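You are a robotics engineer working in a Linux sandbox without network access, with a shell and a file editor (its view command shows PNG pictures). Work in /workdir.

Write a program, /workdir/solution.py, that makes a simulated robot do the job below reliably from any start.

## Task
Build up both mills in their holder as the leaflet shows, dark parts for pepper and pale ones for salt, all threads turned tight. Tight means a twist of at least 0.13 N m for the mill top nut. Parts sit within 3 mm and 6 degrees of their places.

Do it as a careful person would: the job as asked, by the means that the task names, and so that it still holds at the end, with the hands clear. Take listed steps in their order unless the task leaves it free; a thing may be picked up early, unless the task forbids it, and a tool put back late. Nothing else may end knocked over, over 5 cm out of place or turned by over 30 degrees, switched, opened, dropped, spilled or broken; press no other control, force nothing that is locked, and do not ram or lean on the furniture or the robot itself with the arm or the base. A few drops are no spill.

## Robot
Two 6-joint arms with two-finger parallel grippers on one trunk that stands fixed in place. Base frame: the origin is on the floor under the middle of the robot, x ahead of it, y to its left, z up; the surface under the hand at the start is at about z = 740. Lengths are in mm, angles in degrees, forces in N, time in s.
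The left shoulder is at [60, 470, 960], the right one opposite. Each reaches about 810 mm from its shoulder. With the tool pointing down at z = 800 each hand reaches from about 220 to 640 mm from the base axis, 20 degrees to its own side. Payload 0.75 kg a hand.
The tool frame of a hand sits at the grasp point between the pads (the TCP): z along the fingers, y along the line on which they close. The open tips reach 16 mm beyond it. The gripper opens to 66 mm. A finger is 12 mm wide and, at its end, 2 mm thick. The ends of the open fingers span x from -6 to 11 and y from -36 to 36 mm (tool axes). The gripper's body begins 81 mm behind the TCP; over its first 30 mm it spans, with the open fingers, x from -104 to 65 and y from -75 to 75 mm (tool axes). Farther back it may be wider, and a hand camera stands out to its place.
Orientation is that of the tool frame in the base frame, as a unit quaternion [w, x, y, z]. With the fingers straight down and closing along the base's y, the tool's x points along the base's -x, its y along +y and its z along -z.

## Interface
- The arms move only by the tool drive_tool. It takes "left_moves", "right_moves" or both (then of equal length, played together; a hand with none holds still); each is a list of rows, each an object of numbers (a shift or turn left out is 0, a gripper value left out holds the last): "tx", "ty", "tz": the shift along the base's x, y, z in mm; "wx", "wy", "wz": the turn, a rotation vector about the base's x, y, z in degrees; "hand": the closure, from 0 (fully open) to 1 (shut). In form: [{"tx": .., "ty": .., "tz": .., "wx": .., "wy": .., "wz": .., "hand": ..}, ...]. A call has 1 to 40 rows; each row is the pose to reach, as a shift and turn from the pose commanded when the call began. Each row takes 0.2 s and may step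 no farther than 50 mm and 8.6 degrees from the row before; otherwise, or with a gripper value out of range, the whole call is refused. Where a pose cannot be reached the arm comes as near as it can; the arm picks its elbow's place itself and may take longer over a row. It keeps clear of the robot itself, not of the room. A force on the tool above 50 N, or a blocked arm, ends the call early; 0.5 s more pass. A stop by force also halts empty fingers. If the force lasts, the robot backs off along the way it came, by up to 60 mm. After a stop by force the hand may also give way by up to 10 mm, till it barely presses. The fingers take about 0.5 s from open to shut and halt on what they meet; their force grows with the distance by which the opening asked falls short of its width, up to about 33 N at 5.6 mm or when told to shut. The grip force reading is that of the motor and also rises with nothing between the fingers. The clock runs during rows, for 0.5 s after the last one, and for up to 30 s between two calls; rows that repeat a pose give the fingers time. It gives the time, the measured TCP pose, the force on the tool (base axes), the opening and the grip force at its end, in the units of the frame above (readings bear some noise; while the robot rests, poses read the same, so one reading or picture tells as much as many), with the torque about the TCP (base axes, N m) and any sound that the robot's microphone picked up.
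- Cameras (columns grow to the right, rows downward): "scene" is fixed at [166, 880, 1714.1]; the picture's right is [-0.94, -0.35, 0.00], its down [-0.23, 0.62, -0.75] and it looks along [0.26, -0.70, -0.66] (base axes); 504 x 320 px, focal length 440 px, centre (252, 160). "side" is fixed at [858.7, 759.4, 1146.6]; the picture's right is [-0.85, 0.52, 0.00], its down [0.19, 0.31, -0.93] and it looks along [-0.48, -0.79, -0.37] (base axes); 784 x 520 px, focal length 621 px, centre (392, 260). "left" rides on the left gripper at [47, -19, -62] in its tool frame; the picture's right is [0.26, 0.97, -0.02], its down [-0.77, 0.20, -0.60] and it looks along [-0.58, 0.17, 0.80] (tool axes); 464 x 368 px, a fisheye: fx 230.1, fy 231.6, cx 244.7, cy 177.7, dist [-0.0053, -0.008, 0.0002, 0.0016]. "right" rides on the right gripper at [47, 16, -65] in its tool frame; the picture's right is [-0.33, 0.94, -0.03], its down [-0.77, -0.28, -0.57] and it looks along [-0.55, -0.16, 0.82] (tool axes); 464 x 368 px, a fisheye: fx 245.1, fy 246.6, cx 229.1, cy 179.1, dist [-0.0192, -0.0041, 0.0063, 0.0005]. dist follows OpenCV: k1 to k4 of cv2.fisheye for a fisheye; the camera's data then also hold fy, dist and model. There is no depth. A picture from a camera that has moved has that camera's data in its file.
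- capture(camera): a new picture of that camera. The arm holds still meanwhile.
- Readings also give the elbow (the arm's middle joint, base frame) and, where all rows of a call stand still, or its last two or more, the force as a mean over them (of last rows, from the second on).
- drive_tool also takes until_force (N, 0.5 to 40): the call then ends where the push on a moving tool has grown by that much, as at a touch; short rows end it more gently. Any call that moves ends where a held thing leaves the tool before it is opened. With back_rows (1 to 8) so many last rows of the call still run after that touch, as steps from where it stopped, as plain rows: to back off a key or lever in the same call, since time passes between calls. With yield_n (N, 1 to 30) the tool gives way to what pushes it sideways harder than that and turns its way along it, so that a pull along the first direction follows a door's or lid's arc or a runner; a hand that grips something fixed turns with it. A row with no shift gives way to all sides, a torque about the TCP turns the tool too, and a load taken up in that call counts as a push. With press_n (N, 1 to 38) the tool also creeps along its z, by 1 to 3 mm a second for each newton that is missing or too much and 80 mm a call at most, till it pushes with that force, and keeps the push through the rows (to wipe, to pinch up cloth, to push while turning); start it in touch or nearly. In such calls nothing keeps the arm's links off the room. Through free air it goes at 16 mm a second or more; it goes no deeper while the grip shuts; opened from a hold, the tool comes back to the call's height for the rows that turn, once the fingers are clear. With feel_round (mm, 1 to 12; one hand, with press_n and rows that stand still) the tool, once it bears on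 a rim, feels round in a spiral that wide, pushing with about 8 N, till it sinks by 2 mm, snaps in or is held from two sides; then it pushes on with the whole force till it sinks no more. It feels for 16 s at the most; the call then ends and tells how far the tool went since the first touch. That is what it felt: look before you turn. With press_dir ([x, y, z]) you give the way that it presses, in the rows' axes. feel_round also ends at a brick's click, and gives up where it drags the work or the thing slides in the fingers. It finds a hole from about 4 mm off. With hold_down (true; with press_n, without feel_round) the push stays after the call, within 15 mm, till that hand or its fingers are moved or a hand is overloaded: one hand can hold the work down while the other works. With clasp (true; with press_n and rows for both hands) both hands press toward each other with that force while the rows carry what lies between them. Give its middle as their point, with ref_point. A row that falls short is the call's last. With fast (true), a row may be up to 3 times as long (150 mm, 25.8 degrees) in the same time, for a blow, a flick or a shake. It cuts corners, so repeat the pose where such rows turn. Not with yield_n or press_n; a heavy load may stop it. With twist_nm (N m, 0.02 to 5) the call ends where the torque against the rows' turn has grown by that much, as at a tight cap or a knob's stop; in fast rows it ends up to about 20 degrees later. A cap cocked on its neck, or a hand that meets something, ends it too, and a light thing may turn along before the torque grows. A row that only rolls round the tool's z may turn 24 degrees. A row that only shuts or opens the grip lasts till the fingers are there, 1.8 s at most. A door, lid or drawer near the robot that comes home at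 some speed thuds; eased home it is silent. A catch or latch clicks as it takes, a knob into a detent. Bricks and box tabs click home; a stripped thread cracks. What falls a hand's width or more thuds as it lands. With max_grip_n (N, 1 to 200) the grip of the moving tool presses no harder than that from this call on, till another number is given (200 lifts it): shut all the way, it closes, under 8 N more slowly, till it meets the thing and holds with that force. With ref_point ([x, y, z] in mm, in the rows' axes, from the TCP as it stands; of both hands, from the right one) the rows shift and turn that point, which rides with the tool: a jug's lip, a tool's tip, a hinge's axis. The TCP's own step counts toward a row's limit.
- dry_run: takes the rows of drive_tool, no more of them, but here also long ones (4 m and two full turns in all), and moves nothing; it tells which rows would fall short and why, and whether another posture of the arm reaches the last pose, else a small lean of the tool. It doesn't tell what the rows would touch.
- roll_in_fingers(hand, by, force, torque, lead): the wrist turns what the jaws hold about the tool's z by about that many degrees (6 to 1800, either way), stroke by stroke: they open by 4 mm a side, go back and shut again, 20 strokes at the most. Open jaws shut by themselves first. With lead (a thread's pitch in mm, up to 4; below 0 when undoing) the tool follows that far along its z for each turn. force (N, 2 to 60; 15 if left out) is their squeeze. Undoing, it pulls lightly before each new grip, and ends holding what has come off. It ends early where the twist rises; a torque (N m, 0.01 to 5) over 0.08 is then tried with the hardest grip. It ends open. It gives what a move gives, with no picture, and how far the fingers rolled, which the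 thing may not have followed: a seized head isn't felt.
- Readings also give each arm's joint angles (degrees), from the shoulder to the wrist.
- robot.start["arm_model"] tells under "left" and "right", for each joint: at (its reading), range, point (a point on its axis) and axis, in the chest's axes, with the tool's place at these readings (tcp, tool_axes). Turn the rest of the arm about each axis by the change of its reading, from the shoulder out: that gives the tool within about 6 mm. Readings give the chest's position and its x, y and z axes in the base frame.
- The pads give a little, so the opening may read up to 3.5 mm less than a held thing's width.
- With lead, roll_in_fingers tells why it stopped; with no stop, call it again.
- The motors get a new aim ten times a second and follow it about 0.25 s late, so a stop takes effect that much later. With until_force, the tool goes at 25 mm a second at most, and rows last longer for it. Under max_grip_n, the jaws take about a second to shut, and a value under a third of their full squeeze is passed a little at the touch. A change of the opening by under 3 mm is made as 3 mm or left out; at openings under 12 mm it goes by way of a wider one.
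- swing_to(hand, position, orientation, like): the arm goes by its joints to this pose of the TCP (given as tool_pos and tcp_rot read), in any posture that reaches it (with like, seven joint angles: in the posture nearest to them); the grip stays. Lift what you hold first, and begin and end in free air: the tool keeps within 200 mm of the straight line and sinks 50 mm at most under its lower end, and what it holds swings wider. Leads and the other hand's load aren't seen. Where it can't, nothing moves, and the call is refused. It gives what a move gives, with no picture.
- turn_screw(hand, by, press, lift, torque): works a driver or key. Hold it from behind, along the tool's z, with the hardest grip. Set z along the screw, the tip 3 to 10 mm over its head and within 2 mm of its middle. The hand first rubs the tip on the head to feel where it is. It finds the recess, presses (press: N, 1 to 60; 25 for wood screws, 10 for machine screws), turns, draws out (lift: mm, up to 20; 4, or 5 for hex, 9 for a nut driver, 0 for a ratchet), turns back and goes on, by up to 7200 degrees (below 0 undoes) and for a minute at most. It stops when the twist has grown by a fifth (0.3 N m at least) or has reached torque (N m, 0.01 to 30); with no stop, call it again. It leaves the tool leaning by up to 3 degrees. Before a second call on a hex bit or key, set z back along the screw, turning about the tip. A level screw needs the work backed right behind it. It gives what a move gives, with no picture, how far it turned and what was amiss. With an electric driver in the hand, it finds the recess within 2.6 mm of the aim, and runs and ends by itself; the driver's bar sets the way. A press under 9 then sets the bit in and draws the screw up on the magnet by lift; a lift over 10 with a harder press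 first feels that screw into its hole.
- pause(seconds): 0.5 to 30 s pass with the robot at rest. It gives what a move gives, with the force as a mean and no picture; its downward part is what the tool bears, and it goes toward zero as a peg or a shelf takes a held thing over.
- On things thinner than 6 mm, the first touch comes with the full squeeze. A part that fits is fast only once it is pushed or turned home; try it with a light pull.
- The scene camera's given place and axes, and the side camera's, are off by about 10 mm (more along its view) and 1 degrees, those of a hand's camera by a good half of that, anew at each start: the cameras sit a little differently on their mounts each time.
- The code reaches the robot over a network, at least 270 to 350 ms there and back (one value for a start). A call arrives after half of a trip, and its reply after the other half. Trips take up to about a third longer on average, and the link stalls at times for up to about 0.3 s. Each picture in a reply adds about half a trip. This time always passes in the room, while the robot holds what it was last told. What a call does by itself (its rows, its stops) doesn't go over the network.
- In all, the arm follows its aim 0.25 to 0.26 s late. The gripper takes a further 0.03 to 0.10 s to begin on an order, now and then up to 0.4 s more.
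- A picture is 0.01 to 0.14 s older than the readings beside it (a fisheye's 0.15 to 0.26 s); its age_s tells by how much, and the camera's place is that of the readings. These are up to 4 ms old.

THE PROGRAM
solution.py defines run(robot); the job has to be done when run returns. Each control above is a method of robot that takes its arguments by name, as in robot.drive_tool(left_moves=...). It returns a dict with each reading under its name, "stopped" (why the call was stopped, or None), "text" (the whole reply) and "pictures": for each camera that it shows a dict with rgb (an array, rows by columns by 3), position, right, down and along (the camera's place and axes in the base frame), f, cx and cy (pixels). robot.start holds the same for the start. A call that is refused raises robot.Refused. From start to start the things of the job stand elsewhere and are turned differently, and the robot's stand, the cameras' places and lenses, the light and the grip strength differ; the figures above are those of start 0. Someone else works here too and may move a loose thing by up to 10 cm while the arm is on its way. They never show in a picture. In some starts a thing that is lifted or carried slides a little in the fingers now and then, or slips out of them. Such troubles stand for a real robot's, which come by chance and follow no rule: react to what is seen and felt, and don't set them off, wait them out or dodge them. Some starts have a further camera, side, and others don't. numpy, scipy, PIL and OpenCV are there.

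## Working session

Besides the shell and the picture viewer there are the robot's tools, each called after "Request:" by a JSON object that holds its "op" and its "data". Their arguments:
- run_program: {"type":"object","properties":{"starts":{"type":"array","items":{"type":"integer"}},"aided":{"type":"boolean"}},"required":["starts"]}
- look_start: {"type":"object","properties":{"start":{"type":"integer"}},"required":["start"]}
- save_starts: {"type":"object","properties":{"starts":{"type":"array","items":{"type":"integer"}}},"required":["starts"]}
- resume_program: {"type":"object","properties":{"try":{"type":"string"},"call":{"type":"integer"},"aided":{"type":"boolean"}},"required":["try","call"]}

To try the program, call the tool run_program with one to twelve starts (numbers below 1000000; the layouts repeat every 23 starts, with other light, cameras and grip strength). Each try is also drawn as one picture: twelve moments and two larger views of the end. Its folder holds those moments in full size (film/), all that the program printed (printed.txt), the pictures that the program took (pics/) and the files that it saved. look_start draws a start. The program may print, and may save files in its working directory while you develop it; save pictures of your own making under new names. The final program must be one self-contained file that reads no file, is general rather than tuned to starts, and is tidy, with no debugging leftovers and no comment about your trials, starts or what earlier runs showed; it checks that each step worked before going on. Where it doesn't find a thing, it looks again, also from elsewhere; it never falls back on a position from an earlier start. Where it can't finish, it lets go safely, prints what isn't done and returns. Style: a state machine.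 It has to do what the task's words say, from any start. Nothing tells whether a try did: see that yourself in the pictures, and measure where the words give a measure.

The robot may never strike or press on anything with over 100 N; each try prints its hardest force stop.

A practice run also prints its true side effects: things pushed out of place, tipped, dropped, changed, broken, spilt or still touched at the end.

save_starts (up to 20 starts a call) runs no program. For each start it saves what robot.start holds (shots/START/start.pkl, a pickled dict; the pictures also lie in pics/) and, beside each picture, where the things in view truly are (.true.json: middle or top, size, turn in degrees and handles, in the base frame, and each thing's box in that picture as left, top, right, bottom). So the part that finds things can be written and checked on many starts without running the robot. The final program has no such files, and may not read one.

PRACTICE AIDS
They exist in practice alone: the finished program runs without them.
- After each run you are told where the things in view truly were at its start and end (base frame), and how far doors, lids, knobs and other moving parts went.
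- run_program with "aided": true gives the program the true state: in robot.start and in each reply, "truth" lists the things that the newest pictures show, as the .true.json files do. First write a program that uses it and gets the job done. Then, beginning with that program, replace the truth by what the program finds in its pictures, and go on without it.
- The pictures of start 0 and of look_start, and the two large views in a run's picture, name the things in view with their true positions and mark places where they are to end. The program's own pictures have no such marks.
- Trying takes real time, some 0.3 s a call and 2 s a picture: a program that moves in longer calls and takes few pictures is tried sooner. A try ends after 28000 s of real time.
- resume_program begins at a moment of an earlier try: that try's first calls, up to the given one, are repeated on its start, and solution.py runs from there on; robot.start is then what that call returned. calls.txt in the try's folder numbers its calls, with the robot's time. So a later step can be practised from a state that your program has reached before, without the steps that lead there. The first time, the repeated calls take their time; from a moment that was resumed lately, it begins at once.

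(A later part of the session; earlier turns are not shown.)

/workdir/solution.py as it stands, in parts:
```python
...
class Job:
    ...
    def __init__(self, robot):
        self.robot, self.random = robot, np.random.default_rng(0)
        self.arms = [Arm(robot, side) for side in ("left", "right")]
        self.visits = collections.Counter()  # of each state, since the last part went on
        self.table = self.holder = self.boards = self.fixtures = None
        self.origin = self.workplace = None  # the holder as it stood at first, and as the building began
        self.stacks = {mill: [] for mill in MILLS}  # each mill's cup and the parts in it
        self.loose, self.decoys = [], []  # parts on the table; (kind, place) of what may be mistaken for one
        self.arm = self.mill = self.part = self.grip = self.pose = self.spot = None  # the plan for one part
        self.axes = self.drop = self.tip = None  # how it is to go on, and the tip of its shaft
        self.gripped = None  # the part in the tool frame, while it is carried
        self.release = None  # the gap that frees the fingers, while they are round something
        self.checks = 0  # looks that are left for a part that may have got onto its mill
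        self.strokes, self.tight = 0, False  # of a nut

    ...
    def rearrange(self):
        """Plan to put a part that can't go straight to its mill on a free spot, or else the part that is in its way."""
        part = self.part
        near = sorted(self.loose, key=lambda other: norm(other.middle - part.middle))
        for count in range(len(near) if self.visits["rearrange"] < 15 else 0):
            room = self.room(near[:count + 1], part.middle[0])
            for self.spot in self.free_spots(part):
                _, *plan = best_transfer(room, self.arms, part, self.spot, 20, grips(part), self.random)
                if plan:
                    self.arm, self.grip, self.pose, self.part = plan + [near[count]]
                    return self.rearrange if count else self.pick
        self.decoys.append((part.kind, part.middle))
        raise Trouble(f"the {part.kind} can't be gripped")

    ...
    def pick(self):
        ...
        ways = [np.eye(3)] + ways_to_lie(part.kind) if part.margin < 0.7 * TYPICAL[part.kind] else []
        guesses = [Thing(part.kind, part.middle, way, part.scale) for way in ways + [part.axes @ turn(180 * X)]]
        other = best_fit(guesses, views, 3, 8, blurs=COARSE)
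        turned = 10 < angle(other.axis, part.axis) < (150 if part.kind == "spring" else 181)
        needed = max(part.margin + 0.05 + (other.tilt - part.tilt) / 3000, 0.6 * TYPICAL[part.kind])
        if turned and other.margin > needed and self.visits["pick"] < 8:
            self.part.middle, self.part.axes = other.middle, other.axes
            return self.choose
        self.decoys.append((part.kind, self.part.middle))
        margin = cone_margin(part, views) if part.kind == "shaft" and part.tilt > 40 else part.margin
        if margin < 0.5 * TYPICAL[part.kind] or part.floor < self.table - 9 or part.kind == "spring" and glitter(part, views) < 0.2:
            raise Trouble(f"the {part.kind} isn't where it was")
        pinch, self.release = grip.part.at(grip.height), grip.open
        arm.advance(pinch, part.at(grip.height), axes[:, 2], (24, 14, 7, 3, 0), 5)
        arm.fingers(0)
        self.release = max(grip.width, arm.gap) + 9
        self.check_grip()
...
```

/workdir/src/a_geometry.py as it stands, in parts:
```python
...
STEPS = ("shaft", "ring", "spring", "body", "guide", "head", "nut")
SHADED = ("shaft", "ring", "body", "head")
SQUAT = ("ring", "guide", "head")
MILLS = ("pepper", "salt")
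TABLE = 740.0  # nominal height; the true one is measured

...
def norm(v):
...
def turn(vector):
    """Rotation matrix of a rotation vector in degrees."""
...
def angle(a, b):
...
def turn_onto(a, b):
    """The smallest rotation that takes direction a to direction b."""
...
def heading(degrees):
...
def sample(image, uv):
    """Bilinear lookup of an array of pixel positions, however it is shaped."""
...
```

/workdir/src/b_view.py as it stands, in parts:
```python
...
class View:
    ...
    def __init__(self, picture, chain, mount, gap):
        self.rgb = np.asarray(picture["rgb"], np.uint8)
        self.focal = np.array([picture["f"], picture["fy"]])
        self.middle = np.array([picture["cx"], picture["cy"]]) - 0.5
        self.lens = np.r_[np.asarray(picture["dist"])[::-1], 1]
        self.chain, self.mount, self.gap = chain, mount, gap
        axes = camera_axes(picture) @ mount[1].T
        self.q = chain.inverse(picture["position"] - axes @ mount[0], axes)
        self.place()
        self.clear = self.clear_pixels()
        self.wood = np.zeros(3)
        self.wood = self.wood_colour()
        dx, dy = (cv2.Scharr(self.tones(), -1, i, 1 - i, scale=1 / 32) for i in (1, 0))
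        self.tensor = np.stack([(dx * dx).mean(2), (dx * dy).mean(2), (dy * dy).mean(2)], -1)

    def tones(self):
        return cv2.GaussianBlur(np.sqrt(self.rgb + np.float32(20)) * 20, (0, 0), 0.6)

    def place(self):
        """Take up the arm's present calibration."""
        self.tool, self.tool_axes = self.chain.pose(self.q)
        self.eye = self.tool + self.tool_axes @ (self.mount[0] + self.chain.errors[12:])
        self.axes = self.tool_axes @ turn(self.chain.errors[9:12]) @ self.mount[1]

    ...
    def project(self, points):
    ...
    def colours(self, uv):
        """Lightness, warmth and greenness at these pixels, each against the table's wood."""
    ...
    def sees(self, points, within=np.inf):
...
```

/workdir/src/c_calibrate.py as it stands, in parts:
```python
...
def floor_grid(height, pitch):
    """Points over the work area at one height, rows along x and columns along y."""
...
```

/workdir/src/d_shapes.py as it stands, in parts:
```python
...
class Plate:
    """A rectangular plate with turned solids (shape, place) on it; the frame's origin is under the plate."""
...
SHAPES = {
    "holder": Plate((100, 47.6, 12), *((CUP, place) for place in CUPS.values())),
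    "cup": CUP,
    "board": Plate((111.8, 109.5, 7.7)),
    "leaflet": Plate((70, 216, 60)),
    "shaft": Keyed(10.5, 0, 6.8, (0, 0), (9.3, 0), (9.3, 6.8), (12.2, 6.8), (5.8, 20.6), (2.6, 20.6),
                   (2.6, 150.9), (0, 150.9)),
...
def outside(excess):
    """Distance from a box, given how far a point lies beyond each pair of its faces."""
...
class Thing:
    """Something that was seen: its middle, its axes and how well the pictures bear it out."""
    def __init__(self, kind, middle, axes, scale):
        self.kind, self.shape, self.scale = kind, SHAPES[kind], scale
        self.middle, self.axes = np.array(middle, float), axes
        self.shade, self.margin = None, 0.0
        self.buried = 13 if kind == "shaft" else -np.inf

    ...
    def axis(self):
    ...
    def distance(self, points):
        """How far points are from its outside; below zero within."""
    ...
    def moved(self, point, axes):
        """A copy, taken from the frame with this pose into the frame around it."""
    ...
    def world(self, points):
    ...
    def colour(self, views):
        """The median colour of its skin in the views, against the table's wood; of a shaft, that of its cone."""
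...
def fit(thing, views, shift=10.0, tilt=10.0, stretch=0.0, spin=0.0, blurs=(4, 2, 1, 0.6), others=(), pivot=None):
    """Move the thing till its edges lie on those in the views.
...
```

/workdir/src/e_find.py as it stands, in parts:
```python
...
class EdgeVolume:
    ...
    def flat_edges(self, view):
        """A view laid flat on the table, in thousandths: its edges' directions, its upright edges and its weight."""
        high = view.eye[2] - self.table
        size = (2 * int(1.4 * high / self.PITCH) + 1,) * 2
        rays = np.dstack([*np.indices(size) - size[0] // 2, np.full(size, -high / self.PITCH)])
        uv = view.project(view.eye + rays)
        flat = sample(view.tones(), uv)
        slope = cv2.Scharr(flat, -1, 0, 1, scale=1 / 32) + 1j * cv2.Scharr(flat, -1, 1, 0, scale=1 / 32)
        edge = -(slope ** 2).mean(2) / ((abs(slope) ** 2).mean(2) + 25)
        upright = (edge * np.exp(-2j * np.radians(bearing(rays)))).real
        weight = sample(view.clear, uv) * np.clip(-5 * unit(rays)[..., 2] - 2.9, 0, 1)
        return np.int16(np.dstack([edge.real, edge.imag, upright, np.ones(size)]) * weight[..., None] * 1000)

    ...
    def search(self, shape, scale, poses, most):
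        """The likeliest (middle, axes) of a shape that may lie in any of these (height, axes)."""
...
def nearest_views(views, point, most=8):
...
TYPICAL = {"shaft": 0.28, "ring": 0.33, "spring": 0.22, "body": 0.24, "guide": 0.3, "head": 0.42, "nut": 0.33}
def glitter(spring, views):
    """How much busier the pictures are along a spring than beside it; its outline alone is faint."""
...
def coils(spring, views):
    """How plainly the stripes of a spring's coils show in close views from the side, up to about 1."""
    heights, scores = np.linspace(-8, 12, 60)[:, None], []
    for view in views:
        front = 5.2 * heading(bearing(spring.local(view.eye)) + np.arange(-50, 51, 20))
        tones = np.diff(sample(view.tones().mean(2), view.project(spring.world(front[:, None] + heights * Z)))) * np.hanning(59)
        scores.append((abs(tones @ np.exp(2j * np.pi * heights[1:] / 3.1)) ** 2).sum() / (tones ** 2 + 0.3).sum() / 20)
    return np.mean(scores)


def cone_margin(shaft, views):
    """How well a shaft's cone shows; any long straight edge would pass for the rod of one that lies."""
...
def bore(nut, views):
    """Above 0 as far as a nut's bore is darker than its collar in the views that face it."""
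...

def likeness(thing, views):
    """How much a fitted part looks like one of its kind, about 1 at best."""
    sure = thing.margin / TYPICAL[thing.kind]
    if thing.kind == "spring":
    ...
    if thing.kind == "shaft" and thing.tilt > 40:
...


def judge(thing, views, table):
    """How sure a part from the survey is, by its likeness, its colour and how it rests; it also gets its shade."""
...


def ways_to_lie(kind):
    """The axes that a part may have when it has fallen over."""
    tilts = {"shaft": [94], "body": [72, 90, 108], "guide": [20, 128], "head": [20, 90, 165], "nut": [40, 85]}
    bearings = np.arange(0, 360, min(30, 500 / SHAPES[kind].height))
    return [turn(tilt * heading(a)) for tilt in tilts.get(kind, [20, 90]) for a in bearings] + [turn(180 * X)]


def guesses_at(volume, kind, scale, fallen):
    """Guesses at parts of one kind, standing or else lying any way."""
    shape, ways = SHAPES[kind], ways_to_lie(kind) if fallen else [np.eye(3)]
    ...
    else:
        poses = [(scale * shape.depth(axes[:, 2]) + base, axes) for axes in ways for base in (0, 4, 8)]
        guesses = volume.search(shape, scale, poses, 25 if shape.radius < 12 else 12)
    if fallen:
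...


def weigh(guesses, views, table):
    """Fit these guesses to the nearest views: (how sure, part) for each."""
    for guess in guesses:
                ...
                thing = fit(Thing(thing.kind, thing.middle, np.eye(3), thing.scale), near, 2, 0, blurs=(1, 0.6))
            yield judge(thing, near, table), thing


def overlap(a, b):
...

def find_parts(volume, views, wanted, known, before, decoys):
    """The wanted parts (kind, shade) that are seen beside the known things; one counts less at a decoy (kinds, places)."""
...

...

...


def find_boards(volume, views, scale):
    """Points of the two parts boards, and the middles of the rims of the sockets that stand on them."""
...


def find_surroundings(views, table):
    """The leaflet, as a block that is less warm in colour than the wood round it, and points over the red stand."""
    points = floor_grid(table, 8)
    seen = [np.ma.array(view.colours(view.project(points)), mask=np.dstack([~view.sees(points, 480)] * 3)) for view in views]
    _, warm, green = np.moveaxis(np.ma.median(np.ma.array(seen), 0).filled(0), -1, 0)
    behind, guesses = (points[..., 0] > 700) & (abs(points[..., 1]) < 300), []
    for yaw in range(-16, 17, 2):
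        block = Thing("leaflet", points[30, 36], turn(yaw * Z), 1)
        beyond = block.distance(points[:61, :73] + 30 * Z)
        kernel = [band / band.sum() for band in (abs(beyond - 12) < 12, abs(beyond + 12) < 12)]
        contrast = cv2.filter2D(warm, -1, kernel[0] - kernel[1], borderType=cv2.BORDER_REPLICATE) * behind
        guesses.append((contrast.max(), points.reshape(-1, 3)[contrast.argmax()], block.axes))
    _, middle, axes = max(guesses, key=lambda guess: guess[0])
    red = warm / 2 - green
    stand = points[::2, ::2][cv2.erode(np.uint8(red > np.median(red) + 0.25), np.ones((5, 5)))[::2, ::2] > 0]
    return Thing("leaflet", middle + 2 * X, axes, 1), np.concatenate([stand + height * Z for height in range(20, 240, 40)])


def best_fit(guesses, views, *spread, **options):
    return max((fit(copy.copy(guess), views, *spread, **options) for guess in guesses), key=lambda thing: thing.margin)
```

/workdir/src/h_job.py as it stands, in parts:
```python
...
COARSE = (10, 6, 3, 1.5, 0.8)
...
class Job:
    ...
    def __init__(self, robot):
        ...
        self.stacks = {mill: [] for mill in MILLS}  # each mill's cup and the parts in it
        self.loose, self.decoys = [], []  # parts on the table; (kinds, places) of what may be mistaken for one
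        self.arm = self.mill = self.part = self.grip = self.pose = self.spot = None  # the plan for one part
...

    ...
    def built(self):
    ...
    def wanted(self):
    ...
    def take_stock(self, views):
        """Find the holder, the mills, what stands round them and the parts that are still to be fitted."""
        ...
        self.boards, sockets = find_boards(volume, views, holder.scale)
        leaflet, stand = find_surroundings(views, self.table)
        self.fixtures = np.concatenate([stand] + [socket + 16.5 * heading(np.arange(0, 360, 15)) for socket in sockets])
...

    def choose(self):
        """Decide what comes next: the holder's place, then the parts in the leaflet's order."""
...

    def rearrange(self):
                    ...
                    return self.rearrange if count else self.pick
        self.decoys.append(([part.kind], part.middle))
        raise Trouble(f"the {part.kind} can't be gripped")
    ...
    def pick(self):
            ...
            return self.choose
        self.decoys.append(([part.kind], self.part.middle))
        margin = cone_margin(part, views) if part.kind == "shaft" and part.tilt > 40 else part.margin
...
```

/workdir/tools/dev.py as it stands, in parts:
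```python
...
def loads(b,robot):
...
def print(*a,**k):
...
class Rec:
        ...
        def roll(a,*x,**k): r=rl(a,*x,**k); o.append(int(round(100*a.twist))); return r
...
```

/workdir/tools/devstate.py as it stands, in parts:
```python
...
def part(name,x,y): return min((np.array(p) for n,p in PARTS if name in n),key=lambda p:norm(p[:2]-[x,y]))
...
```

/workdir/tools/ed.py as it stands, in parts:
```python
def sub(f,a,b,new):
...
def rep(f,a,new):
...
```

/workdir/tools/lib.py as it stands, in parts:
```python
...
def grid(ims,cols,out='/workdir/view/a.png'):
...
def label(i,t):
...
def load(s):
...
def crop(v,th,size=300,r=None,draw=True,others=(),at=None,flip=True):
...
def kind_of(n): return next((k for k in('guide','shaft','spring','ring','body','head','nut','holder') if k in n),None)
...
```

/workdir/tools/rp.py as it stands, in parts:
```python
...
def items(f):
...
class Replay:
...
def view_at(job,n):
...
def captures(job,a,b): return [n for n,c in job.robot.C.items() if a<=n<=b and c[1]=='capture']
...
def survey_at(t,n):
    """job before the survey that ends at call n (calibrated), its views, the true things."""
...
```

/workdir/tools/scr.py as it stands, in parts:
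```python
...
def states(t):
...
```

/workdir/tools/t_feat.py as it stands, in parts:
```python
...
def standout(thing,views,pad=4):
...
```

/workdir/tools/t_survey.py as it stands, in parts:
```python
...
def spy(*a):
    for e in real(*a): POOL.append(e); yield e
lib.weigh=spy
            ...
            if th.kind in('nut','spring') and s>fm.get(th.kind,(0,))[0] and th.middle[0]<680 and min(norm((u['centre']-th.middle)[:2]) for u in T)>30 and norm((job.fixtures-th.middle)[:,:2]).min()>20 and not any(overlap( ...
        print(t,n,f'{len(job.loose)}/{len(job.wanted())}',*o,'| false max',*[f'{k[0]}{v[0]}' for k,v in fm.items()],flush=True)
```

```bash
cd /workdir/tools; python3 - <<'E'
from ed import *
rep('a_geometry.py','''SQUAT = ("ring", "guide", "head")
''','''SQUAT = ("ring", "guide", "head")
SMALL = ("spring", "nut")
''')
rep('d_shapes.py','''    "leaflet": Plate((70, 216, 60)),
''','')
rep('b_view.py','''        dx, dy = (cv2.Scharr(self.tones(), -1''','''        self.tones = cv2.GaussianBlur(np.sqrt(self.rgb + np.float32(20)) * 20, (0, 0), 0.6)
        dx, dy = (cv2.Scharr(self.tones, -1''')
sub('b_view.py','    def tones(self):','    def place','')
rep('e_find.py','sample(view.tones(), uv)','sample(view.tones, uv)')
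rep('e_find.py','view.tones().mean(2)','view.tones.mean(2)')
sub('e_find.py','def likeness(','def judge','''def standout(thing, views):
    """How unlike all the colours round it a thing is, from 0 to 1; a piece of a longer edge or line isn't."""
    skin, scores = thing.world(thing.shape.skin) - thing.middle, []
    for view in views:
        out = heading(np.arange(0, 360, 7.5)) @ turn_onto(Z, view.eye - thing.middle).T
        ring = skin[(skin @ out.T).argmax(0)] + 4 * out
        ring = np.linspace(ring, np.roll(ring, 1, 0), 4, endpoint=False).reshape(-1, 3)
        inner, outer = (sample(view.tones, view.project(thing.middle + points))
                        for points in (0.7 * skin[::1 + len(skin) // 80], ring))
        unlike = norm(inner[:, None] - outer).min(1)
        scores.append((unlike / (unlike + 8)).mean())
    return np.mean(scores)


def likeness(thing, views):
    """How much a fitted part looks like one of its kind, about 1 at best."""
    sure = thing.margin / TYPICAL[thing.kind]
    if thing.kind == "shaft":
        return min(sure, cone_margin(thing, views) / 0.3) if thing.tilt > 40 else sure
    if thing.kind == "spring":
        return (standout(thing, views) - 0.3) * np.clip(1 + 4 * glitter(thing, views), 0, 2.6)
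    if thing.kind == "nut":
        return sure * np.clip((standout(thing, views) - 0.25) / 0.35, 0, 1.3) + bore(thing, views)
    return sure * min(1, standout(thing, views) / 0.3)


''')
sub('e_find.py','        guesses = volume.search(shape, scale, poses, 25','def weigh','''        guesses = volume.search(shape, scale, poses, 150 if kind in SMALL else 16)
    if fallen and kind != "spring":
        guesses = [(middle, axes @ turn(a * X)) for middle, axes in guesses for a in (0, 180)]
    return [Thing(kind, middle, axes, scale) for middle, axes in guesses]


''')
sub('e_find.py','def ways_to_lie(','def guesses_at','''def ways_to_lie(kind):
    """The axes that a part may have when it has fallen over."""
    tilts = {"shaft": [94], "body": [72, 90, 108], "guide": [20, 128], "head": [20, 90, 165], "nut": [40, 85]}
    bearings = np.arange(0, 360, min(30, 500 / SHAPES[kind].height))
    ways = [turn(tilt * heading(a)) for tilt in tilts.get(kind, [20, 90]) for a in bearings]
    return ways + [turn(180 * X)] * (kind != "spring")


''')
sub('e_find.py','def find_parts(','def find_boards','''def find_parts(volume, views, wanted, known, barred, before, decoys):
    """The wanted parts (kind, shade) that are seen beside the known things and away from the barred points.

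    Where parts were before is tried first; a part counts less at a decoy (kind, place).
    """
    def possible(thing, others):
        return (norm((barred - thing.middle) * [1, 1, 0.5]).min() > 15
                and all(other.distance(thing.middle) > 3 for other in others))

    def rank(thing):
        doubts = sum(kind == thing.kind and norm(place - thing.middle) < 15 for kind, place in decoys)
        return 0.3 * doubts - thing.sure * (0.55 if thing.kind in SMALL else 1)  # small outlines also fit into large parts

    pool, doubtful, found = list(weigh(before, views, volume.table)), wanted, []
    for fallen, small in itertools.product((False, True), repeat=2):
        taken = known + [part for part in found if small and part.kind not in SMALL]
        for kind in {kind for kind, _ in doubtful if small == (kind in SMALL)}:
            guesses = [guess for guess in guesses_at(volume, kind, known[0].scale, fallen) if possible(guess, taken)]
            pool += weigh(guesses[:24], views, volume.table)
        found, missing, doubtful = [], list(wanted), list(wanted)
        for thing in sorted(pool, key=rank):
            name = thing.kind, thing.shade
            if (thing.sure > 0.3 and name in missing and possible(thing, [])
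                    and not any(overlap(other, thing) for other in known + found)):
                found.append(thing)
                missing.remove(name)
                if thing.sure > 0.6:
                    doubtful.remove(name)
    return found


''')
rep('e_find.py','''            yield judge(thing, near, table), thing''','''            thing.sure = judge(thing, near, table)
            yield thing''')
rep('e_find.py','''"""Fit these guesses to the nearest views: (how sure, part) for each."""''','''"""These guesses, fitted to the nearest views and judged."""''')
rep('d_shapes.py','self.shade, self.margin = None, 0.0','self.shade, self.margin, self.sure = None, 0.0, 0.0')
sub('e_find.py','def find_surroundings(','def best_fit','''def find_surroundings(views, table):
    """Points on the leaflet, a rectangle less warm in colour than the wood round it, and over the red stand with its posts."""
    points = floor_grid(table, 8)
    seen = [np.ma.array(view.colours(view.project(points)), mask=np.dstack([~view.sees(points, 480)] * 3)) for view in views]
    _, warm, green = np.moveaxis(np.ma.median(np.ma.array(seen), 0).filled(0), -1, 0)

    def beyond(middle, yaw):
        return outside(abs((points - middle) @ turn(yaw * Z))[..., :2] - [70, 216])

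    behind, guesses = (points[..., 0] > 700) & (abs(points[..., 1]) < 300), []
    for yaw in range(-16, 17, 2):
        outer, inner = (abs(beyond(points[30, 36], yaw)[:61, :73] - side) < 12 for side in (12, -12))
        contrast = cv2.filter2D(warm, -1, outer / outer.sum() - inner / inner.sum(), borderType=cv2.BORDER_REPLICATE) * behind
        guesses.append((contrast.max(), yaw, points.reshape(-1, 3)[contrast.argmax()]))
    _, yaw, middle = max(guesses)
    red = warm / 2 - green
    stand = points[::2, ::2][cv2.erode(np.uint8(red > np.median(red) + 0.25), np.ones((5, 5)))[::2, ::2] > 0]
    return np.concatenate([points[beyond(middle, yaw) < -12] + 12 * Z] + [stand + height * Z for height in range(20, 240, 40)])


''')
sub('h_job.py','        leaflet, stand = find_surroundings','    def choose','''        barred = np.r_[find_surroundings(views, self.table), sockets]
        self.fixtures = np.concatenate([barred] + [socket + 16.5 * heading(np.arange(0, 360, 15)) for socket in sockets])
        self.loose = find_parts(volume, views, self.wanted(), self.built(), barred, self.loose, self.decoys)

''')
rep('h_job.py','self.decoys.append(([part.kind], part.middle))','self.decoys.append((part.kind, part.middle))')
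rep('h_job.py','self.decoys.append(([part.kind], self.part.middle))','self.decoys.append((part.kind, self.part.middle))')
rep('h_job.py','(kinds, places) of what may be','(kind, place) of what may be')
s=open('t_survey.py').read()
s=s.replace('POOL.append(e)','POOL.append((e.sure,e))').replace("        fm={}\n","        o+=[f'so {th.kind} {x:.2f}' for th in job.loose if th.kind!='shaft' for x in [standout(th,nearest_views(V,th.middle))] if x<.4]\n        fm={}\n")
s=s.replace("        print(t,n,f'{len","        if o or len(job.loose)<len(job.wanted()) or any(v[0]>.3 for v in fm.values()): print(t,n,f'{len")
open('t_survey.py','w').write(s)
E
grep -n "tones\|sure" dev.py devstate.py | cut -c1-200
export OMP_NUM_THREADS=1 OPENBLAS_NUM_THREADS=1; (python3 t_survey.py 038_start{18,10,7,11,13,19} 030_start{0,1,2,3} 035_start{5,6,9} > /tmp/a.txt 2>&1 & python3 t_survey.py 038_start{8,16} 035_start{12,14,17,23} 032_start{7,8,13} 031_start6 > /tmp/b.txt 2>&1; wait) > /dev/null 2>&1 &
sleep 60; cat /tmp/a.txt /tmp/b.txt; cat dev.py | cut -c1-260
```

```text
dev.py:104:        if name=='choose' and last=='survey': say('   loose',*[f'{p.kind}{(p.shade or "")[:1]}({p.middle[0]:.0f},{p.middle[1]:.0f})'+f'L{p.tilt:.0f}'*int(p.tilt>15)+f':{p.sure:.2f}' for p i
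038_start18 66 14/14 shaft pepper 0.44 t0/0 nut  0.53 t0/14 | false max n0.01 s0.05
038_start8 66 14/14 nut  0.60 t34/83 | false max s0.23
038_start8 532 7/7 nut  0.78 t36/83 | false max


# ======================= development layer (not part of the final program)
import pickle, io, base64, time, traceback
np.set_printoptions(precision=1,suppress=True,linewidth=200)
G=globals()
class P(pickle.Pickler):
    def persistent_id(s,o):
        if type(o).__name__ in('Rec','Replay'): return 'robot'
        if isinstance(o,type) and o.__name__ in('Job','Arm','Chain','Thing','Grip','View','Trouble'): return 'c'+o.__name__
        if type(o).__name__=='View': return 'views'
        if isinstance(o,list) and o and type(o[0]).__name__=='View': return 'views'
        for k,v in SHAPES.items():
            if o is v: return 's'+k
def dumps(o): b=io.BytesIO(); P(b).dump(o); return b.getvalue()
def loads(b,robot):
    class U(pickle.Unpickler):
        def persistent_load(s,k): return robot if k=='robot' else [] if k=='views' else G[k[1:]] if k[0]=='c' else SHAPES[k[1:]]
    return U(io.BytesIO(b)).load()
def refresh(job,start):
    class R: pass
    R.start=start; new=Job(R)
    for a,b in zip([job]+job.arms,[new]+new.arms):
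        for k in list(a.__dict__):
            if hasattr(type(a),k): del a.__dict__[k]
        for k,v in b.__dict__.items(): a.__dict__.setdefault(k,v)
    return job
import builtins
def say(*a): builtins.print(*a,file=open('dev.txt','a'))
def print(*a,**k):
    if "RESUME" in G: say("  >>",*a)
    builtins.print(*a,**k)
class Rec:
    def __init__(s,robot,n): s.r=robot; s.start=robot.start; s.Refused=robot.Refused; s.n=n; s.truth=[]; s.keep('start',{},robot.start)
    def keep(s,name,kw,r):
        r=dict(r)
        if r.get('pictures'): r['pictures']={k:{**p,'rgb':cv2.imencode('.jpg',np.asarray(p['rgb'],np.uint8),[1,96,cv2.IMWRITE_JPEG_SAMPLING_FACTOR,cv2.IMWRITE_JPEG_SAMPLING_FACTOR_444])[1]} for k,p in r['pictures'].items()}; s.truth=r.get('truth') or []
        pickle.dump((s.n,name,kw,r),open('calls.pkl','ab'))
    def __getattr__(s,name):
        def call(**kw):
            s.n+=1; r=getattr(s.r,name)(**kw); s.keep(name,kw,r)
            if r.get('stopped') or name=='roll_in_fingers': say('   !',s.n,name,{k:v for k,v in kw.items() if 'moves' not in k},r.get('stopped'),'|',r['text'].split('time_s')[0][:300].replace('\n',' '))
            return r
        return call
def true_of(robot,th):
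    T=[t for t in robot.truth if (th.kind if th.kind!='shaft' else 'grinder shaft') in t['name']]
    if not T: return ''
    t=min(T,key=lambda t:norm(t['centre']-th.middle)); return f"true-fit {t['centre']-th.middle} tilt {t.get('tilt')}"+(f" dyaw {wrap(t['yaw']-bearing(th.axes[:,0]),60):.0f}" if th.kind in('shaft','holder') else '')
def hook(robot,job):
    adv=Arm.advance; nud=Arm.drive; S={}
    def advance(s,local,goal,way,stops,*a,**k):
        S['t']=(local,goal); S['o']=[]; r=adv(s,local,goal,way,stops,*a,**k); say('   adv',robot.n,r,*S['o']); S.clear(); return r
    def feel(s,local,goal,*a):
        S["t"]=(local,goal); S["o"]=[]; fee(s,local,goal,*a); say("   feel",robot.n,*S["o"]); S.clear()
    fee=Arm.feel_in; Arm.feel_in=feel
    def drive(s,v,*a,**k):
        r=nud(s,v,*a,**k)
        if S: S['o'].append('(%.1f %.1f %.1f)'%tuple(s.where(S['t'][0])-S['t'][1]))
        return r
    Arm.advance=advance; Arm.drive=drive
    import inspect
    tg=Job.tighten
    def tighten(s):
        o=[]; rl=Arm.roll
        def roll(a,*x,**k): r=rl(a,*x,**k); o.append(int(round(100*a.twist))); return r
        Arm.roll=roll
        try: return tg(s)
        finally: Arm.roll=rl; say('   twists',*o,'gap',s.arm.gap)
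    Job.tighten=tighten
    br=Arm.bear
    def bear(s,d):
        p=s.pose[0]; br(s,d); say('   bear',d,s.pose[0]-p,'F',s.reply[s.side+'_contact_force'][2],'gap',s.gap,[t['yaw'] for t in robot.truth if 'holder' in t['name']])
    Arm.bear=bear
    cg=Job.nut_has_caught
    def caught(s): r=cg(s); say('   caught',r); return r
    Job.nut_has_caught=caught
    for name in('coils','glitter','cone_margin'):
        def w2(th,views,f=G[name]):
            r=f(th,views)
            if 'self' in inspect.currentframe().f_back.f_locals: say('  ',f.__name__,'%.2f'%r)
            return r
        G[name]=w2
    for name in('fit','best_fit'):
        def wrapper(th,views,*a,f=G[name],**k):
            t0=th if isinstance(th,Thing) else th[0]; m=t0.middle.copy(); r=f(th,views,*a,**k); who=inspect.currentframe().f_back
            if 'self' in who.f_locals:
                held=norm(r.middle)<300; w=r.moved(*job.arm.pose) if held else r
                say('   fit',robot.n,who.f_code.co_name,r.kind,r.at(job.grip.height) if held else r.middle,'moved',r.at(job.grip.height)-job.gripped.at(job.grip.height) if held else r.middle-m,'tilt %.1f m %.2f'%(w.tilt,r.margin),true_of(robot,w))
            return r
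        G[name]=wrapper
def run(robot):
    robot=Rec(robot,RESUME[0] if RESUME else 0); t0=time.time()
    if RESUME:
        job=loads(base64.b64decode(RESUME[2]),robot); state=getattr(job,RESUME[1])
        for a in job.arms:
            if a.side+'_tool_pos' in robot.start: a.note(robot.start)
    else: job=Job(robot); state=job.start
    if PATCH: pickle.dump((robot.n,state.__name__,dumps(job)),open('states.pkl','ab'))
    hook(robot,job); exec(PATCH,{**G,'job':job,'robot':robot}); count=0; seen={}; last=None
    try:
      while state:
        pickle.dump((robot.n,state.__name__,dumps(job)),open('states.pkl','ab')); name=state.__name__; done=sum(len(s[1:]) for s in job.stacks.values()); count+=1; seen[name]=seen.get(name,0)+1; times=seen[name]
        say(robot.n,'%.0fs'%(time.time()-t0),name,done,*((job.arm.side,job.mill,job.part.kind,job.part.shade,job.part.middle,'pitch',job.grip.pitch,'h',job.grip.height,'aside'*bool(job.spot)) if name=='pick' else ('gap',job.arm.gap) if name in('aim','put_aside
        if name=='choose' and last=='survey': say('   loose',*[f'{p.kind}{(p.shade or "")[:1]}({p.middle[0]:.0f},{p.middle[1]:.0f})'+f'L{p.tilt:.0f}'*int(p.tilt>15)+f':{p.sure:.2f}' for p in job.loose],'holder %.2f'%job.holder.margin)
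        last=name
        if eval(STOP): builtins.print('dev stop',name,done); break
        state=job.step(state) if hasattr(job,'step') else state()
    except Exception: say(traceback.format_exc()); print('crash',traceback.format_exc()[-300:])
```

```bash
cd /workdir/tools; cat > t_pick.py <<'E'
from rp import *
out=[]
for d in sorted(sum([glob.glob('/workdir/runs/'+p) for p in sys.argv[2:]],[])):
    t=d.split('/')[-1]
    try: S=list(items(d+'/states.pkl')); R=Replay(t)
    except Exception: continue
    for (n,name,b),(m,nxt,_) in zip(S,S[1:]):
        if name!='pick': continue
        job=loads(b,R); V=[view_at(job,k) for k in captures(job,n+1,m)]; p=job.part
        if len(V)<2 or not V[-1].truth: continue
        u=min([x for v in V for x in v.truth if kind_of(x['name'])==p.kind] or [dict(centre=[0,0,0],tilt=0)],key=lambda x:norm(x['centre']-p.middle))
        shifts=range(-8,9,4) if p.kind=='spring' else [0]
        part=best_fit([p.moved(up*p.axis,np.eye(3)) for up in shifts],V,(3,3,2),4,blurs=COARSE)
        f=lambda th:dict(l=likeness(th,V),m=th.margin,tilt=th.tilt,axis=th.axis,floor=th.floor-job.table,mv=norm(th.middle-p.middle),so=standout(th,V))
        e=dict(t=t,n=n,kind=p.kind,next=nxt,d=norm(u['centre']-p.middle),tt=u['tilt'],cur=f(part),pt=p.tilt)
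        full=e['cur']['l']<.9 or p.kind=='nut' or u['tilt']>8
        e['alt']=[f(fit(Thing(p.kind,part.middle,w,p.scale),V,3,8,blurs=COARSE)) for w in ([np.eye(3)]+ways_to_lie(p.kind))*bool(full)+[part.axes@turn(180*X)]]
        out.append(e)
pickle.dump(out,open(sys.argv[1],'wb'))
E
export OMP_NUM_THREADS=1 OPENBLAS_NUM_THREADS=1; sleep 500; cat /tmp/a.txt /tmp/b.txt
```

```text
038_start18 66 14/14 shaft pepper 0.44 t0/0 nut  0.53 t0/14 | false max n0.01 s0.05
038_start18 196 13/13 nut  0.52 t0/14 | false max
038_start18 358 11/11 nut  0.58 t0/14 | false max
038_start18 1044 1/1 nut  0.48 t0/14 | false max n0.02
038_start18 1110 1/1 nut  0.55 t0/14 | false max
038_start18 1186 1/1 nut  0.53 t0/14 | false max
038_start10 392 9/10 | false max s0.17
038_start10 465 9/10 | false max s0.2
038_start10 636 9/9 spring  0.36 t85/90 | false max s0.2
038_start10 702 9/9 spring  0.38 t90/90 | false max s0.19
038_start10 768 9/9 spring  0.33 t85/90 | false max s0.15
038_start19 66 14/14 ring salt 0.81 t0/14 | false max
038_start19 309 10/11 | false max
038_start19 375 10/11 | false max
038_start19 441 11/11 guide  0.36 t0/0 | false max
038_start8 66 14/14 nut  0.60 t34/83 | false max s0.23
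038_start8 532 7/7 nut  0.78 t36/83 | false max
038_start8 736 5/5 nut  0.46 t41/83 | false max n0.05
038_start8 1199 1/1 nut  0.42 t0/83 | false max n0.07
038_start8 1265 1/1 nut  0.67 t37/83 | false max n0.04
038_start8 1365 1/1 nut  0.70 t0/180 | false max
038_start16 1227 1/1 nut  0.93 t0/83 | false max
035_start17 66 14/14 nut  0.34 t26/0 | false max s0.15
035_start17 278 12/12 nut  0.38 t0/0 | false max
035_start17 427 11/11 nut  0.41 t0/0 | false max
the salt mill has come apart
032_start7 1013 2/7 FALSE ring 0.33 [677.  82. 753.] t103 so ring 0.25 | false max s0.14
032_start7 1079 3/7 head salt 0.42 t17/104 FALSE ring 0.37 [676.  83. 753.] t104 so head 0.31 so ring 0.24 | false max s0.13 n0.01
```

```bash
cd /workdir/tools; export OMP_NUM_THREADS=1 OPENBLAS_NUM_THREADS=1; python3 t_pick.py /tmp/p1.pkl '038*' '030*' & python3 t_pick.py /tmp/p2.pkl '035*' '032*'; wait; tail -n 6 /tmp/a.txt /tmp/b.txt
```

```text
==> /tmp/a.txt <==
038_start19 66 14/14 ring salt 0.81 t0/14 | false max
038_start19 309 10/11 | false max
038_start19 375 10/11 | false max
038_start19 441 11/11 guide  0.36 t0/0 | false max
030_start0 440 9/10 | false max
030_start0 506 9/10 | false max s0.01

==> /tmp/b.txt <==
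the salt mill has come apart
032_start7 1013 2/7 FALSE ring 0.33 [677.  82. 753.] t103 so ring 0.25 | false max s0.14
032_start7 1079 3/7 head salt 0.42 t17/104 FALSE ring 0.37 [676.  83. 753.] t104 so head 0.31 so ring 0.24 | false max s0.13 n0.01
032_start8 66 13/14 nut  0.55 t36/83 | false max s0.27 n0.05
032_start8 512 7/7 nut  0.59 t39/83 | false max n0.06
032_start8 716 5/5 nut  0.46 t39/83 | false max n0.03
```

```bash
cd /workdir/tools; ./py <<'E'
import lib
D=pickle.load(open('/tmp/p1.pkl','rb'))+pickle.load(open('/tmp/p2.pkl','rb'))
for k in STEPS:
    G=[e for e in D if e['kind']==k and e['d']<15 and abs(e['cur']['tilt']-e['tt'])<10]; print(k,len(G),'l',np.percentile([e['cur']['l'] for e in G],[0,5,50]).round(2).tolist(),'so',np.percentile([e['cur']['so'] for e in G],[0,5,50]).round(2).tolist())
for e in D:
    c=e['cur']; A=[a for a in e['alt'] if 10<angle(a['axis'],c['axis'])<(150 if e['kind']=='spring' else 181)]; a=max(A,key=lambda a:a['l'],default=None)
    ok=e['d']<15 and abs(c['tilt']-e['tt'])<10
    if not ok or c['l']<.55 or a and a['l']>c['l']+.05: print(e['t'],e['n'],e['kind'],'OK' if ok else 'XX',f"d{e['d']:.0f} tt{e['tt']} | cur l{c['l']:.2f} t{c['tilt']:.0f} f{c['floor']:.0f} mv{c['mv']:.0f} so{c['so']:.2f}",f"| alt l{a['l']:.2f} t{a['tilt']:.0f} f{a['floor']:.0f} mv{a['mv']:.0f} so{a['so']:.2f}" if a else '',e['next'])
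real=lib.weigh
def spy(*a):
    for e in real(*a): POOL.append(e); yield e
lib.weigh=spy; ims=[]
for t,n in (('032_start8',66),('038_start19',375)):
    job,V,T=survey_at(t,n); POOL=[]; job.loose=[]; job.decoys=[]; job.take_stock(V); L=[]
    for u in T:
        kind=kind_of(u['name'])
        if kind!='holder' and not any(p.kind==kind and norm(p.middle-u['centre'])<17 for p in job.loose+job.built()):
            P=sorted([e for e in POOL if e.kind==kind and norm(e.middle-u['centre'])<20],key=lambda e:-e.sure)
            th=P[0] if P else Thing(kind,u['centre'],np.eye(3),1); W=nearest_views(V,th.middle)
            print(t,u['name'],u['centre'],u['tilt'],len(P),round(th.sure,2),th.middle.round(),round(th.tilt),'m',round(th.margin,2),'so',round(standout(th,W),2),len(W),th.colour(W).round(2).tolist(),'floor',round(th.floor-job.table),[k.kind for k in job.built()+job.loose if overlap(k,th)])
            ims+=[label(crop(v,th,160,draw=i%2==1),f'{norm(v.eye-th.middle):.0f}') for i,v in enumerate((W*4)[:8])]
grid(ims,8)
E
```

```text
shaft 55 l [0.85, 0.96, 1.35] so [0.43, 0.47, 0.57]
ring 58 l [0.79, 0.96, 1.43] so [0.48, 0.6, 0.8]
spring 53 l [0.16, 0.54, 0.92] so [0.36, 0.51, 0.65]
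body 62 l [1.24, 1.32, 1.62] so [0.18, 0.5, 0.72]
guide 45 l [0.75, 1.21, 1.41] so [0.49, 0.78, 0.89]
head 46 l [0.87, 1.05, 1.25] so [0.51, 0.53, 0.82]
nut 47 l [0.6, 0.86, 1.58] so [0.51, 0.59, 0.77]
030_start0 249 spring XX d249 tt0 | cur l-0.25 t79 f-2 mv2 so0.05 | alt l-0.04 t21 f-6 mv8 so0.04 recover
030_start0 328 spring OK d3 tt0 | cur l0.66 t1 f-2 mv1 so0.55 | alt l0.81 t86 f7 mv3 so0.64 lift
030_start2 243 spring OK d2 tt0 | cur l0.88 t0 f6 mv2 so0.64 | alt l0.99 t10 f5 mv3 so0.68 lift
030_start2 290 spring OK d2 tt0 | cur l0.79 t1 f7 mv1 so0.60 | alt l0.87 t15 f6 mv0 so0.63 lift
030_start2 445 guide OK d4 tt21 | cur l1.05 t21 f0 mv2 so0.83 | alt l1.14 t148 f-8 mv11 so0.84 lift
038_start11 460 body OK d6 tt0 | cur l1.28 t1 f7 mv2 so0.52 | alt l1.51 t179 f7 mv2 so0.54 lift
038_start13 341 spring OK d6 tt0 | cur l0.50 t1 f8 mv1 so0.49 | alt l0.61 t21 f7 mv2 so0.53 lift
038_start18 1110 nut XX d191 tt14 | cur l0.04 t33 f4 mv3 so0.32 | alt l0.49 t27 f6 mv2 so0.57 choose
038_start18 1115 nut XX d186 tt14 | cur l0.12 t27 f2 mv3 so0.41 | alt l1.01 t25 f5 mv7 so0.66 recover
038_start19 238 ring XX d72 tt0 | cur l0.07 t8 f1 mv2 so0.12 | alt l0.58 t32 f-0 mv5 so0.22 choose
038_start7 406 spring OK d5 tt0 | cur l0.54 t2 f5 mv3 so0.51 | alt l0.60 t10 f8 mv2 so0.53 lift
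038_start8 334 spring OK d4 tt0 | cur l0.83 t1 f8 mv2 so0.62 | alt l0.89 t11 f5 mv3 so0.64 lift
038_start8 1265 nut XX d8 tt83 | cur l0.54 t33 f1 mv1 so0.81 | alt l1.05 t77 f-1 mv4 so0.87 choose
038_start8 1270 nut OK d5 tt83 | cur l0.90 t85 f1 mv2 so0.85 | alt l1.02 t80 f0 mv2 so0.86 lift
038_start8 1293 nut XX d16 tt180 | cur l0.29 t4 f-3 mv2 so0.83 | alt l0.39 t84 f-6 mv5 so0.79 recover
032_start10 253 spring OK d3 tt0 | cur l0.66 t2 f8 mv3 so0.56 | alt l0.84 t16 f6 mv2 so0.62 lift
032_start13 1115 nut XX d431 tt0 | cur l0.37 t5 f6 mv3 so0.55 | alt l0.41 t30 f3 mv6 so0.53 choose
032_start17 492 spring OK d6 tt0 | cur l0.66 t2 f8 mv2 so0.56 | alt l0.72 t10 f5 mv1 so0.58 lift
032_start23 306 spring OK d4 tt0 | cur l0.85 t4 f-0 mv4 so0.63 | alt l0.96 t11 f-1 mv4 so0.67 lift
032_start7 380 spring OK d5 tt0 | cur l0.54 t2 f7 mv1 so0.51 | alt l0.53 t91 f16 mv3 so0.50 lift
032_start8 322 spring OK d5 tt0 | cur l0.65 t1 f8 mv2 so0.55 | alt l0.85 t9 f6 mv2 so0.63 lift
032_start9 301 spring OK d12 tt0 | cur l0.72 t5 f9 mv8 so0.58 | alt l0.79 t90 f19 mv10 so0.61 lift
032_start9 384 spring XX d11 tt90 | cur l1.01 t3 f-12 mv11 so0.69 | alt l1.48 t88 f-1 mv9 so0.87 recover
035_start11 425 body OK d4 tt0 | cur l1.24 t1 f7 mv1 so0.56 | alt l1.50 t179 f7 mv1 so0.53 choose
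035_start11 432 body XX d5 tt0 | cur l1.09 t179 f7 mv2 so0.70 | alt l1.25 t1 f6 mv2 so0.69 lift
035_start14 371 spring OK d3 tt0 | cur l0.88 t1 f7 mv2 so0.64 | alt l0.96 t11 f5 mv3 so0.67 lift
035_start17 522 spring OK d5 tt0 | cur l0.60 t2 f8 mv2 so0.53 | alt l0.66 t13 f6 mv2 so0.55 lift
035_start23 301 spring OK d5 tt0 | cur l0.88 t3 f-2 mv2 so0.64 | alt l0.96 t13 f-2 mv3 so0.67 lift
035_start5 321 spring OK d6 tt0 | cur l0.16 t3 f7 mv2 so0.36 | alt l0.30 t94 f18 mv5 so0.43 lift
035_start5 476 guide OK d4 tt0 | cur l1.21 t1 f10 mv2 so0.87 | alt l1.28 t172 f-3 mv10 so0.87 lift
035_start6 255 spring OK d3 tt0 | cur l0.79 t2 f8 mv3 so0.60 | alt l1.08 t14 f7 mv3 so0.72 lift
035_start6 727 nut OK d3 tt0 | cur l0.94 t2 f5 mv1 so0.63 | alt l1.00 t11 f4 mv3 so0.65 lift
032_start8 salt mill body [676.0, -301.0, 770.0] 90 0 0.0 [ 676. -301.  770.] 0 m 0.0 so 0.36 8 [0.13, -0.53, -0.15] floor -24 []
038_start19 shaft guide [660.0, 403.0, 743.0] 0 1 0.17 [661. 402. 743.] 0 m 0.13 so 0.54 8 [0.03, -0.1, -0.07] floor 0 []
```

View /workdir/view/a.png

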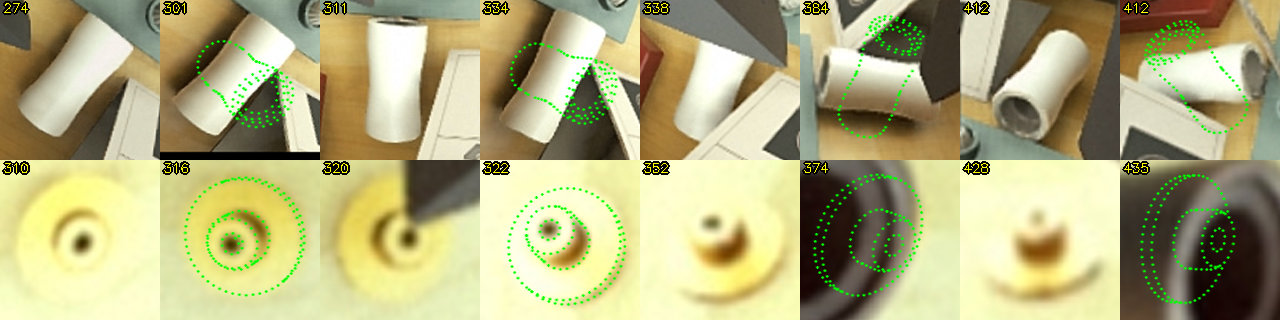

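```bash
cd /workdir/tools; python3 - <<'E'
import glob,re,numpy as np
R=[]
for f in sorted(glob.glob('/tmp/lg/03*')):
    t=0; L=open(f).read().split('\n')
    for i,l in enumerate(L):
        w=l.split()
        if len(w)>5 and w[1]=='pick' and w[2].isdigit(): k=w[5]; t=1; pitch=w[w.index('pitch')+1]
        elif len(w)>2 and w[2].isdigit() and w[0].isdigit(): t=0
        if t and w and w[0]=='adv':
            e=np.array(l[l.rindex('(')+1:].strip(') ').split(),float); t=0
            R.append((f[8:],w[1],k,pitch,w[2],e,[x for x in L[i+1:i+4] if '>>' in x or 'held' in x][:1]))
print(len(R),np.percentile([np.linalg.norm(r[5]) for r in R],[50,90,97,99]))
for r in R:
    if np.linalg.norm(r[5])>3.2 or r[4]=='False' or '>>' in str(r[6]): print(*r)
E
```

```text
321 [0.81240384 2.24944438 4.27622735 5.05835872]
032_start13 218 ring 20 True [0.4 0.6 4.7] ['221 held ring [4.9 1. 15.9] mv [-2.6 1. 0.2] tilt 0.7 m 0.44 tf [4.3 8.1 0.7] tilt 0']
032_start13 689 head 10 True [2.9 2.2 2.6] ['692 held head [6.5 0.5 12.9] mv [0.1 0.5 -0.4] tilt 0.6 m 0.47 tf [3.8 6.7 1.4] tilt 0']
032_start13 777 nut 0 True [1.8 0.9 3.3] ['780 held nut [0.6 0.3 15.5] mv [0.1 0.3 0.1] tilt 0.7 m 0.54 tf [1.2 6.5 2.5] tilt 0']
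032_start23 648 nut 0 True [0.1 0.3 3.4] ['651 held nut [0.1 0.6 13.3] mv [-0.1 0.6 0.1] tilt 0.2 m 0.43 tf [-2.4 -0.6 2.6] tilt 0']
032_start7 392 spring 36 True [-1.1 -3.4  2.7] ['395 held spring [3.6 -0.1 15.6] mv [-0.3 -0.1 -0.3] tilt 0.4 m 0.11 tf [3.5 3.1 -0.4] tilt 1']
032_start7 752 nut 0 True [-3.3  1.1 -3.2] ['755 held nut [-1.3 0.5 7.4] mv [-0.5 0.5 -1.1] tilt 0.8 m 0.58 tf [1.7 2.7 -1.1] tilt 2']
032_start9 218 ring 30 True [ 2.  -2.2  3.7] ['221 held ring [5.3 0.9 15.3] mv [-0.8 0.9 0.6] tilt 1.2 m 0.58 tf [2.6 -3.1 0.2] tilt 1']
032_start9 396 spring 30 True [ 0.8 -1.1 -0.2] [" >> pick: the spring isn't in the fingers"]
035_start11 221 ring 30 False [ 2.4 -2.7  5. ] ['224 held ring [2.2 1. 17.9] mv [-1.3 1. 0.2] tilt 0.5 m 0.59 tf [4.8 2.4 0.2] tilt 0']
035_start12 266 spring 30 True [2.7 1.  1.8] ['269 held spring [2.9 0.4 13.4] mv [-0.2 0.4 0.3] tilt 0.3 m 0.27 tf [3.2 0.1 -0.3] tilt 1']
035_start14 851 nut 0 True [ 0.1 -0.1  3.6] ['854 held nut [-1.6 0.1 15.9] mv [0.5 0.1 0.3] tilt 0.5 m 0.49 tf [-2. -1.2 2.3] tilt 0']
035_start17 666 body 10 True [-0.4 -0.3  0.6] [" >> lift: the body isn't in the fingers"]
035_start23 416 body 20 True [ 2.3 -0.1  2.8] ['419 held body [4.8 0.4 12.2] mv [0.1 0.4 -0.7] tilt 1.3 m 0.48 tf [-3.6 -0.4 2.6] tilt 1']
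035_start5 377 body 10 True [-2.4 -1.5 -1.6] ['380 held body [0.4 0.9 11.1] mv [-0.2 0.9 0.2] tilt 0.4 m 0.45 tf [6.1 2. -0.3] tilt 0']
035_start9 216 ring 30 True [ 1.4 -3.2  4.1] ['219 held ring [5. 1.2 16.] mv [-1.2 1.2 0.8] tilt 1.6 m 0.56 tf [3.5 -3.9 0.1] tilt 1']
038_start10 475 spring 30 True [ 2.1 -0.7  3.2] ['478 held spring [4.4 0. 13.8] mv [0.3 0. 0.5] tilt 0.8 m 0.10 tf [-0.4 -7.3 0.2] tilt 0']
038_start13 177 ring 30 True [0.3 0.1 0.1] [" >> pick: the ring isn't in the fingers"]
038_start13 304 ring 30 True [0.6 2.2 4.6] ['307 held ring [6.4 0.9 15.2] mv [-1.8 0.9 0.3] tilt 1.5 m 0.40 tf [4.5 7. -0.2] tilt 1']
038_start16 1013 nut 36 True [ 1.8 -1.3  3.5] [" >> pick: the nut isn't in the fingers"]
038_start16 1158 nut 42 True [ 1.2 -2.5  3.6] [" >> pick: the nut isn't in the fingers"]
038_start18 289 ring 30 True [-0.6 -0.2 -1. ] [" >> pick: the ring isn't in the fingers"]
038_start7 418 spring 36 True [ 0.6 -3.7  4.6] ['421 held spring [4.4 0.7 14.5] mv [-1. 0.7 -0.8] tilt 0.6 m 0.15 tf [1.3 1.8 0.7] tilt 4']
038_start8 667 guide 20 True [0.8 0.3 0.1] [" >> pick: the guide isn't in the fingers"]
```

```bash
cd /workdir/tools; ./py <<'E'
O=[]
for d in sorted(glob.glob('/workdir/runs/03[258]_*')):
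    t=d.split('/')[-1]; S=list(items(d+'/states.pkl')); R=Replay(t)
    for (n,name,b),(m,nxt,_) in zip(S,S[1:]):
        if name!='thread': continue
        job=loads(b,R); k=job.part.kind
        if k not in('spring','nut') or R.C[n][1]!='capture': continue
        caps=captures(job,n-7,n)[-2:]; E=[]
        for c in caps:
            v=view_at(job,c); w=job.grip.part.moved(v.tool,v.tool_axes)
            u=[u for u in v.truth if kind_of(u['name'])==k and norm(u['centre']-w.middle)<20]; r=[u for u in v.truth if 'grinder shaft' in u['name'] and norm((u['centre']-job.tip)[:2])<20]
            if u and r: E.append((u[0]['centre']-w.middle)-(r[0]['centre']+75.45*job.holder.scale*Z-job.tip))
        if not E: continue
        e=np.mean(E,0); y=v.tool_axes[:,1]; a=np.cross(y,Z); lean=job.tip-job.stacks[job.mill][0].middle
        O.append((k,t,n,m-n,e@a,e@y,e[2],w.axis@a*57,u[0]['tilt'] if u else -1,r[0]['tilt'] if r else -1,lean@a,job.arm.side,job.grip.pitch))
for k in('spring','nut'):
  for side in('left','right'):
    A=np.array([o[4:8] for o in O if o[0]==k and o[11]==side]); print(k,side,len(A),A.mean(0).round(2).tolist(),A.std(0).round(2).tolist())
for o in O:
    if o[0]=='spring' and (o[3]>14 or np.hypot(o[4],o[5])>2): print(*[f'{x:.1f}' if isinstance(x,float) else x for x in o[1:]])
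E
```

```text
spring left 28 [0.18, -0.11, -0.57, -0.85] [0.96, 0.54, 1.3, 2.21]
spring right 26 [0.48, 0.16, 1.37, -1.03] [2.39, 0.64, 3.18, 2.07]
nut left 17 [0.13, -0.23, 0.96, -0.27] [0.63, 0.6, 0.85, 0.64]
nut right 14 [-0.12, 0.02, 0.82, 0.22] [0.66, 0.62, 0.92, 0.61]
032_start23 272 17 -0.1 -0.1 -0.2 -0.1 1 0 -0.2 left 30
032_start8 270 11 -3.2 1.2 3.5 0.4 1 0 0.9 right 30
032_start9 322 11 3.6 0.2 7.0 -0.2 0 0 0.9 right 30
032_start9 341 11 6.8 1.2 10.2 -0.1 42 0 1.1 right 30
032_start9 360 11 6.6 1.3 10.5 0.2 42 0 0.8 right 30
035_start5 272 31 0.8 -0.7 -0.8 0.3 1 0 0.1 left 36
038_start10 287 22 -4.6 1.0 2.8 -3.1 0 0 -0.8 right 30
038_start10 483 20 1.0 -0.4 -1.2 0.2 0 0 -1.9 left 30
038_start10 517 11 2.1 0.2 -1.6 0.1 0 0 1.7 left 30
038_start10 542 11 2.0 -0.2 -1.1 0.3 0 0 1.6 left 30
038_start11 308 29 -0.9 -0.5 0.6 -5.8 1 0 -0.7 left 30
038_start7 426 29 -0.3 -0.8 1.2 -9.0 3 0 -0.4 left 36
038_start7 463 46 -0.9 -1.1 1.4 0.1 12 0 -1.0 left 36
038_start7 515 29 -0.3 -1.2 1.1 -0.1 12 0 -0.4 left 36
```

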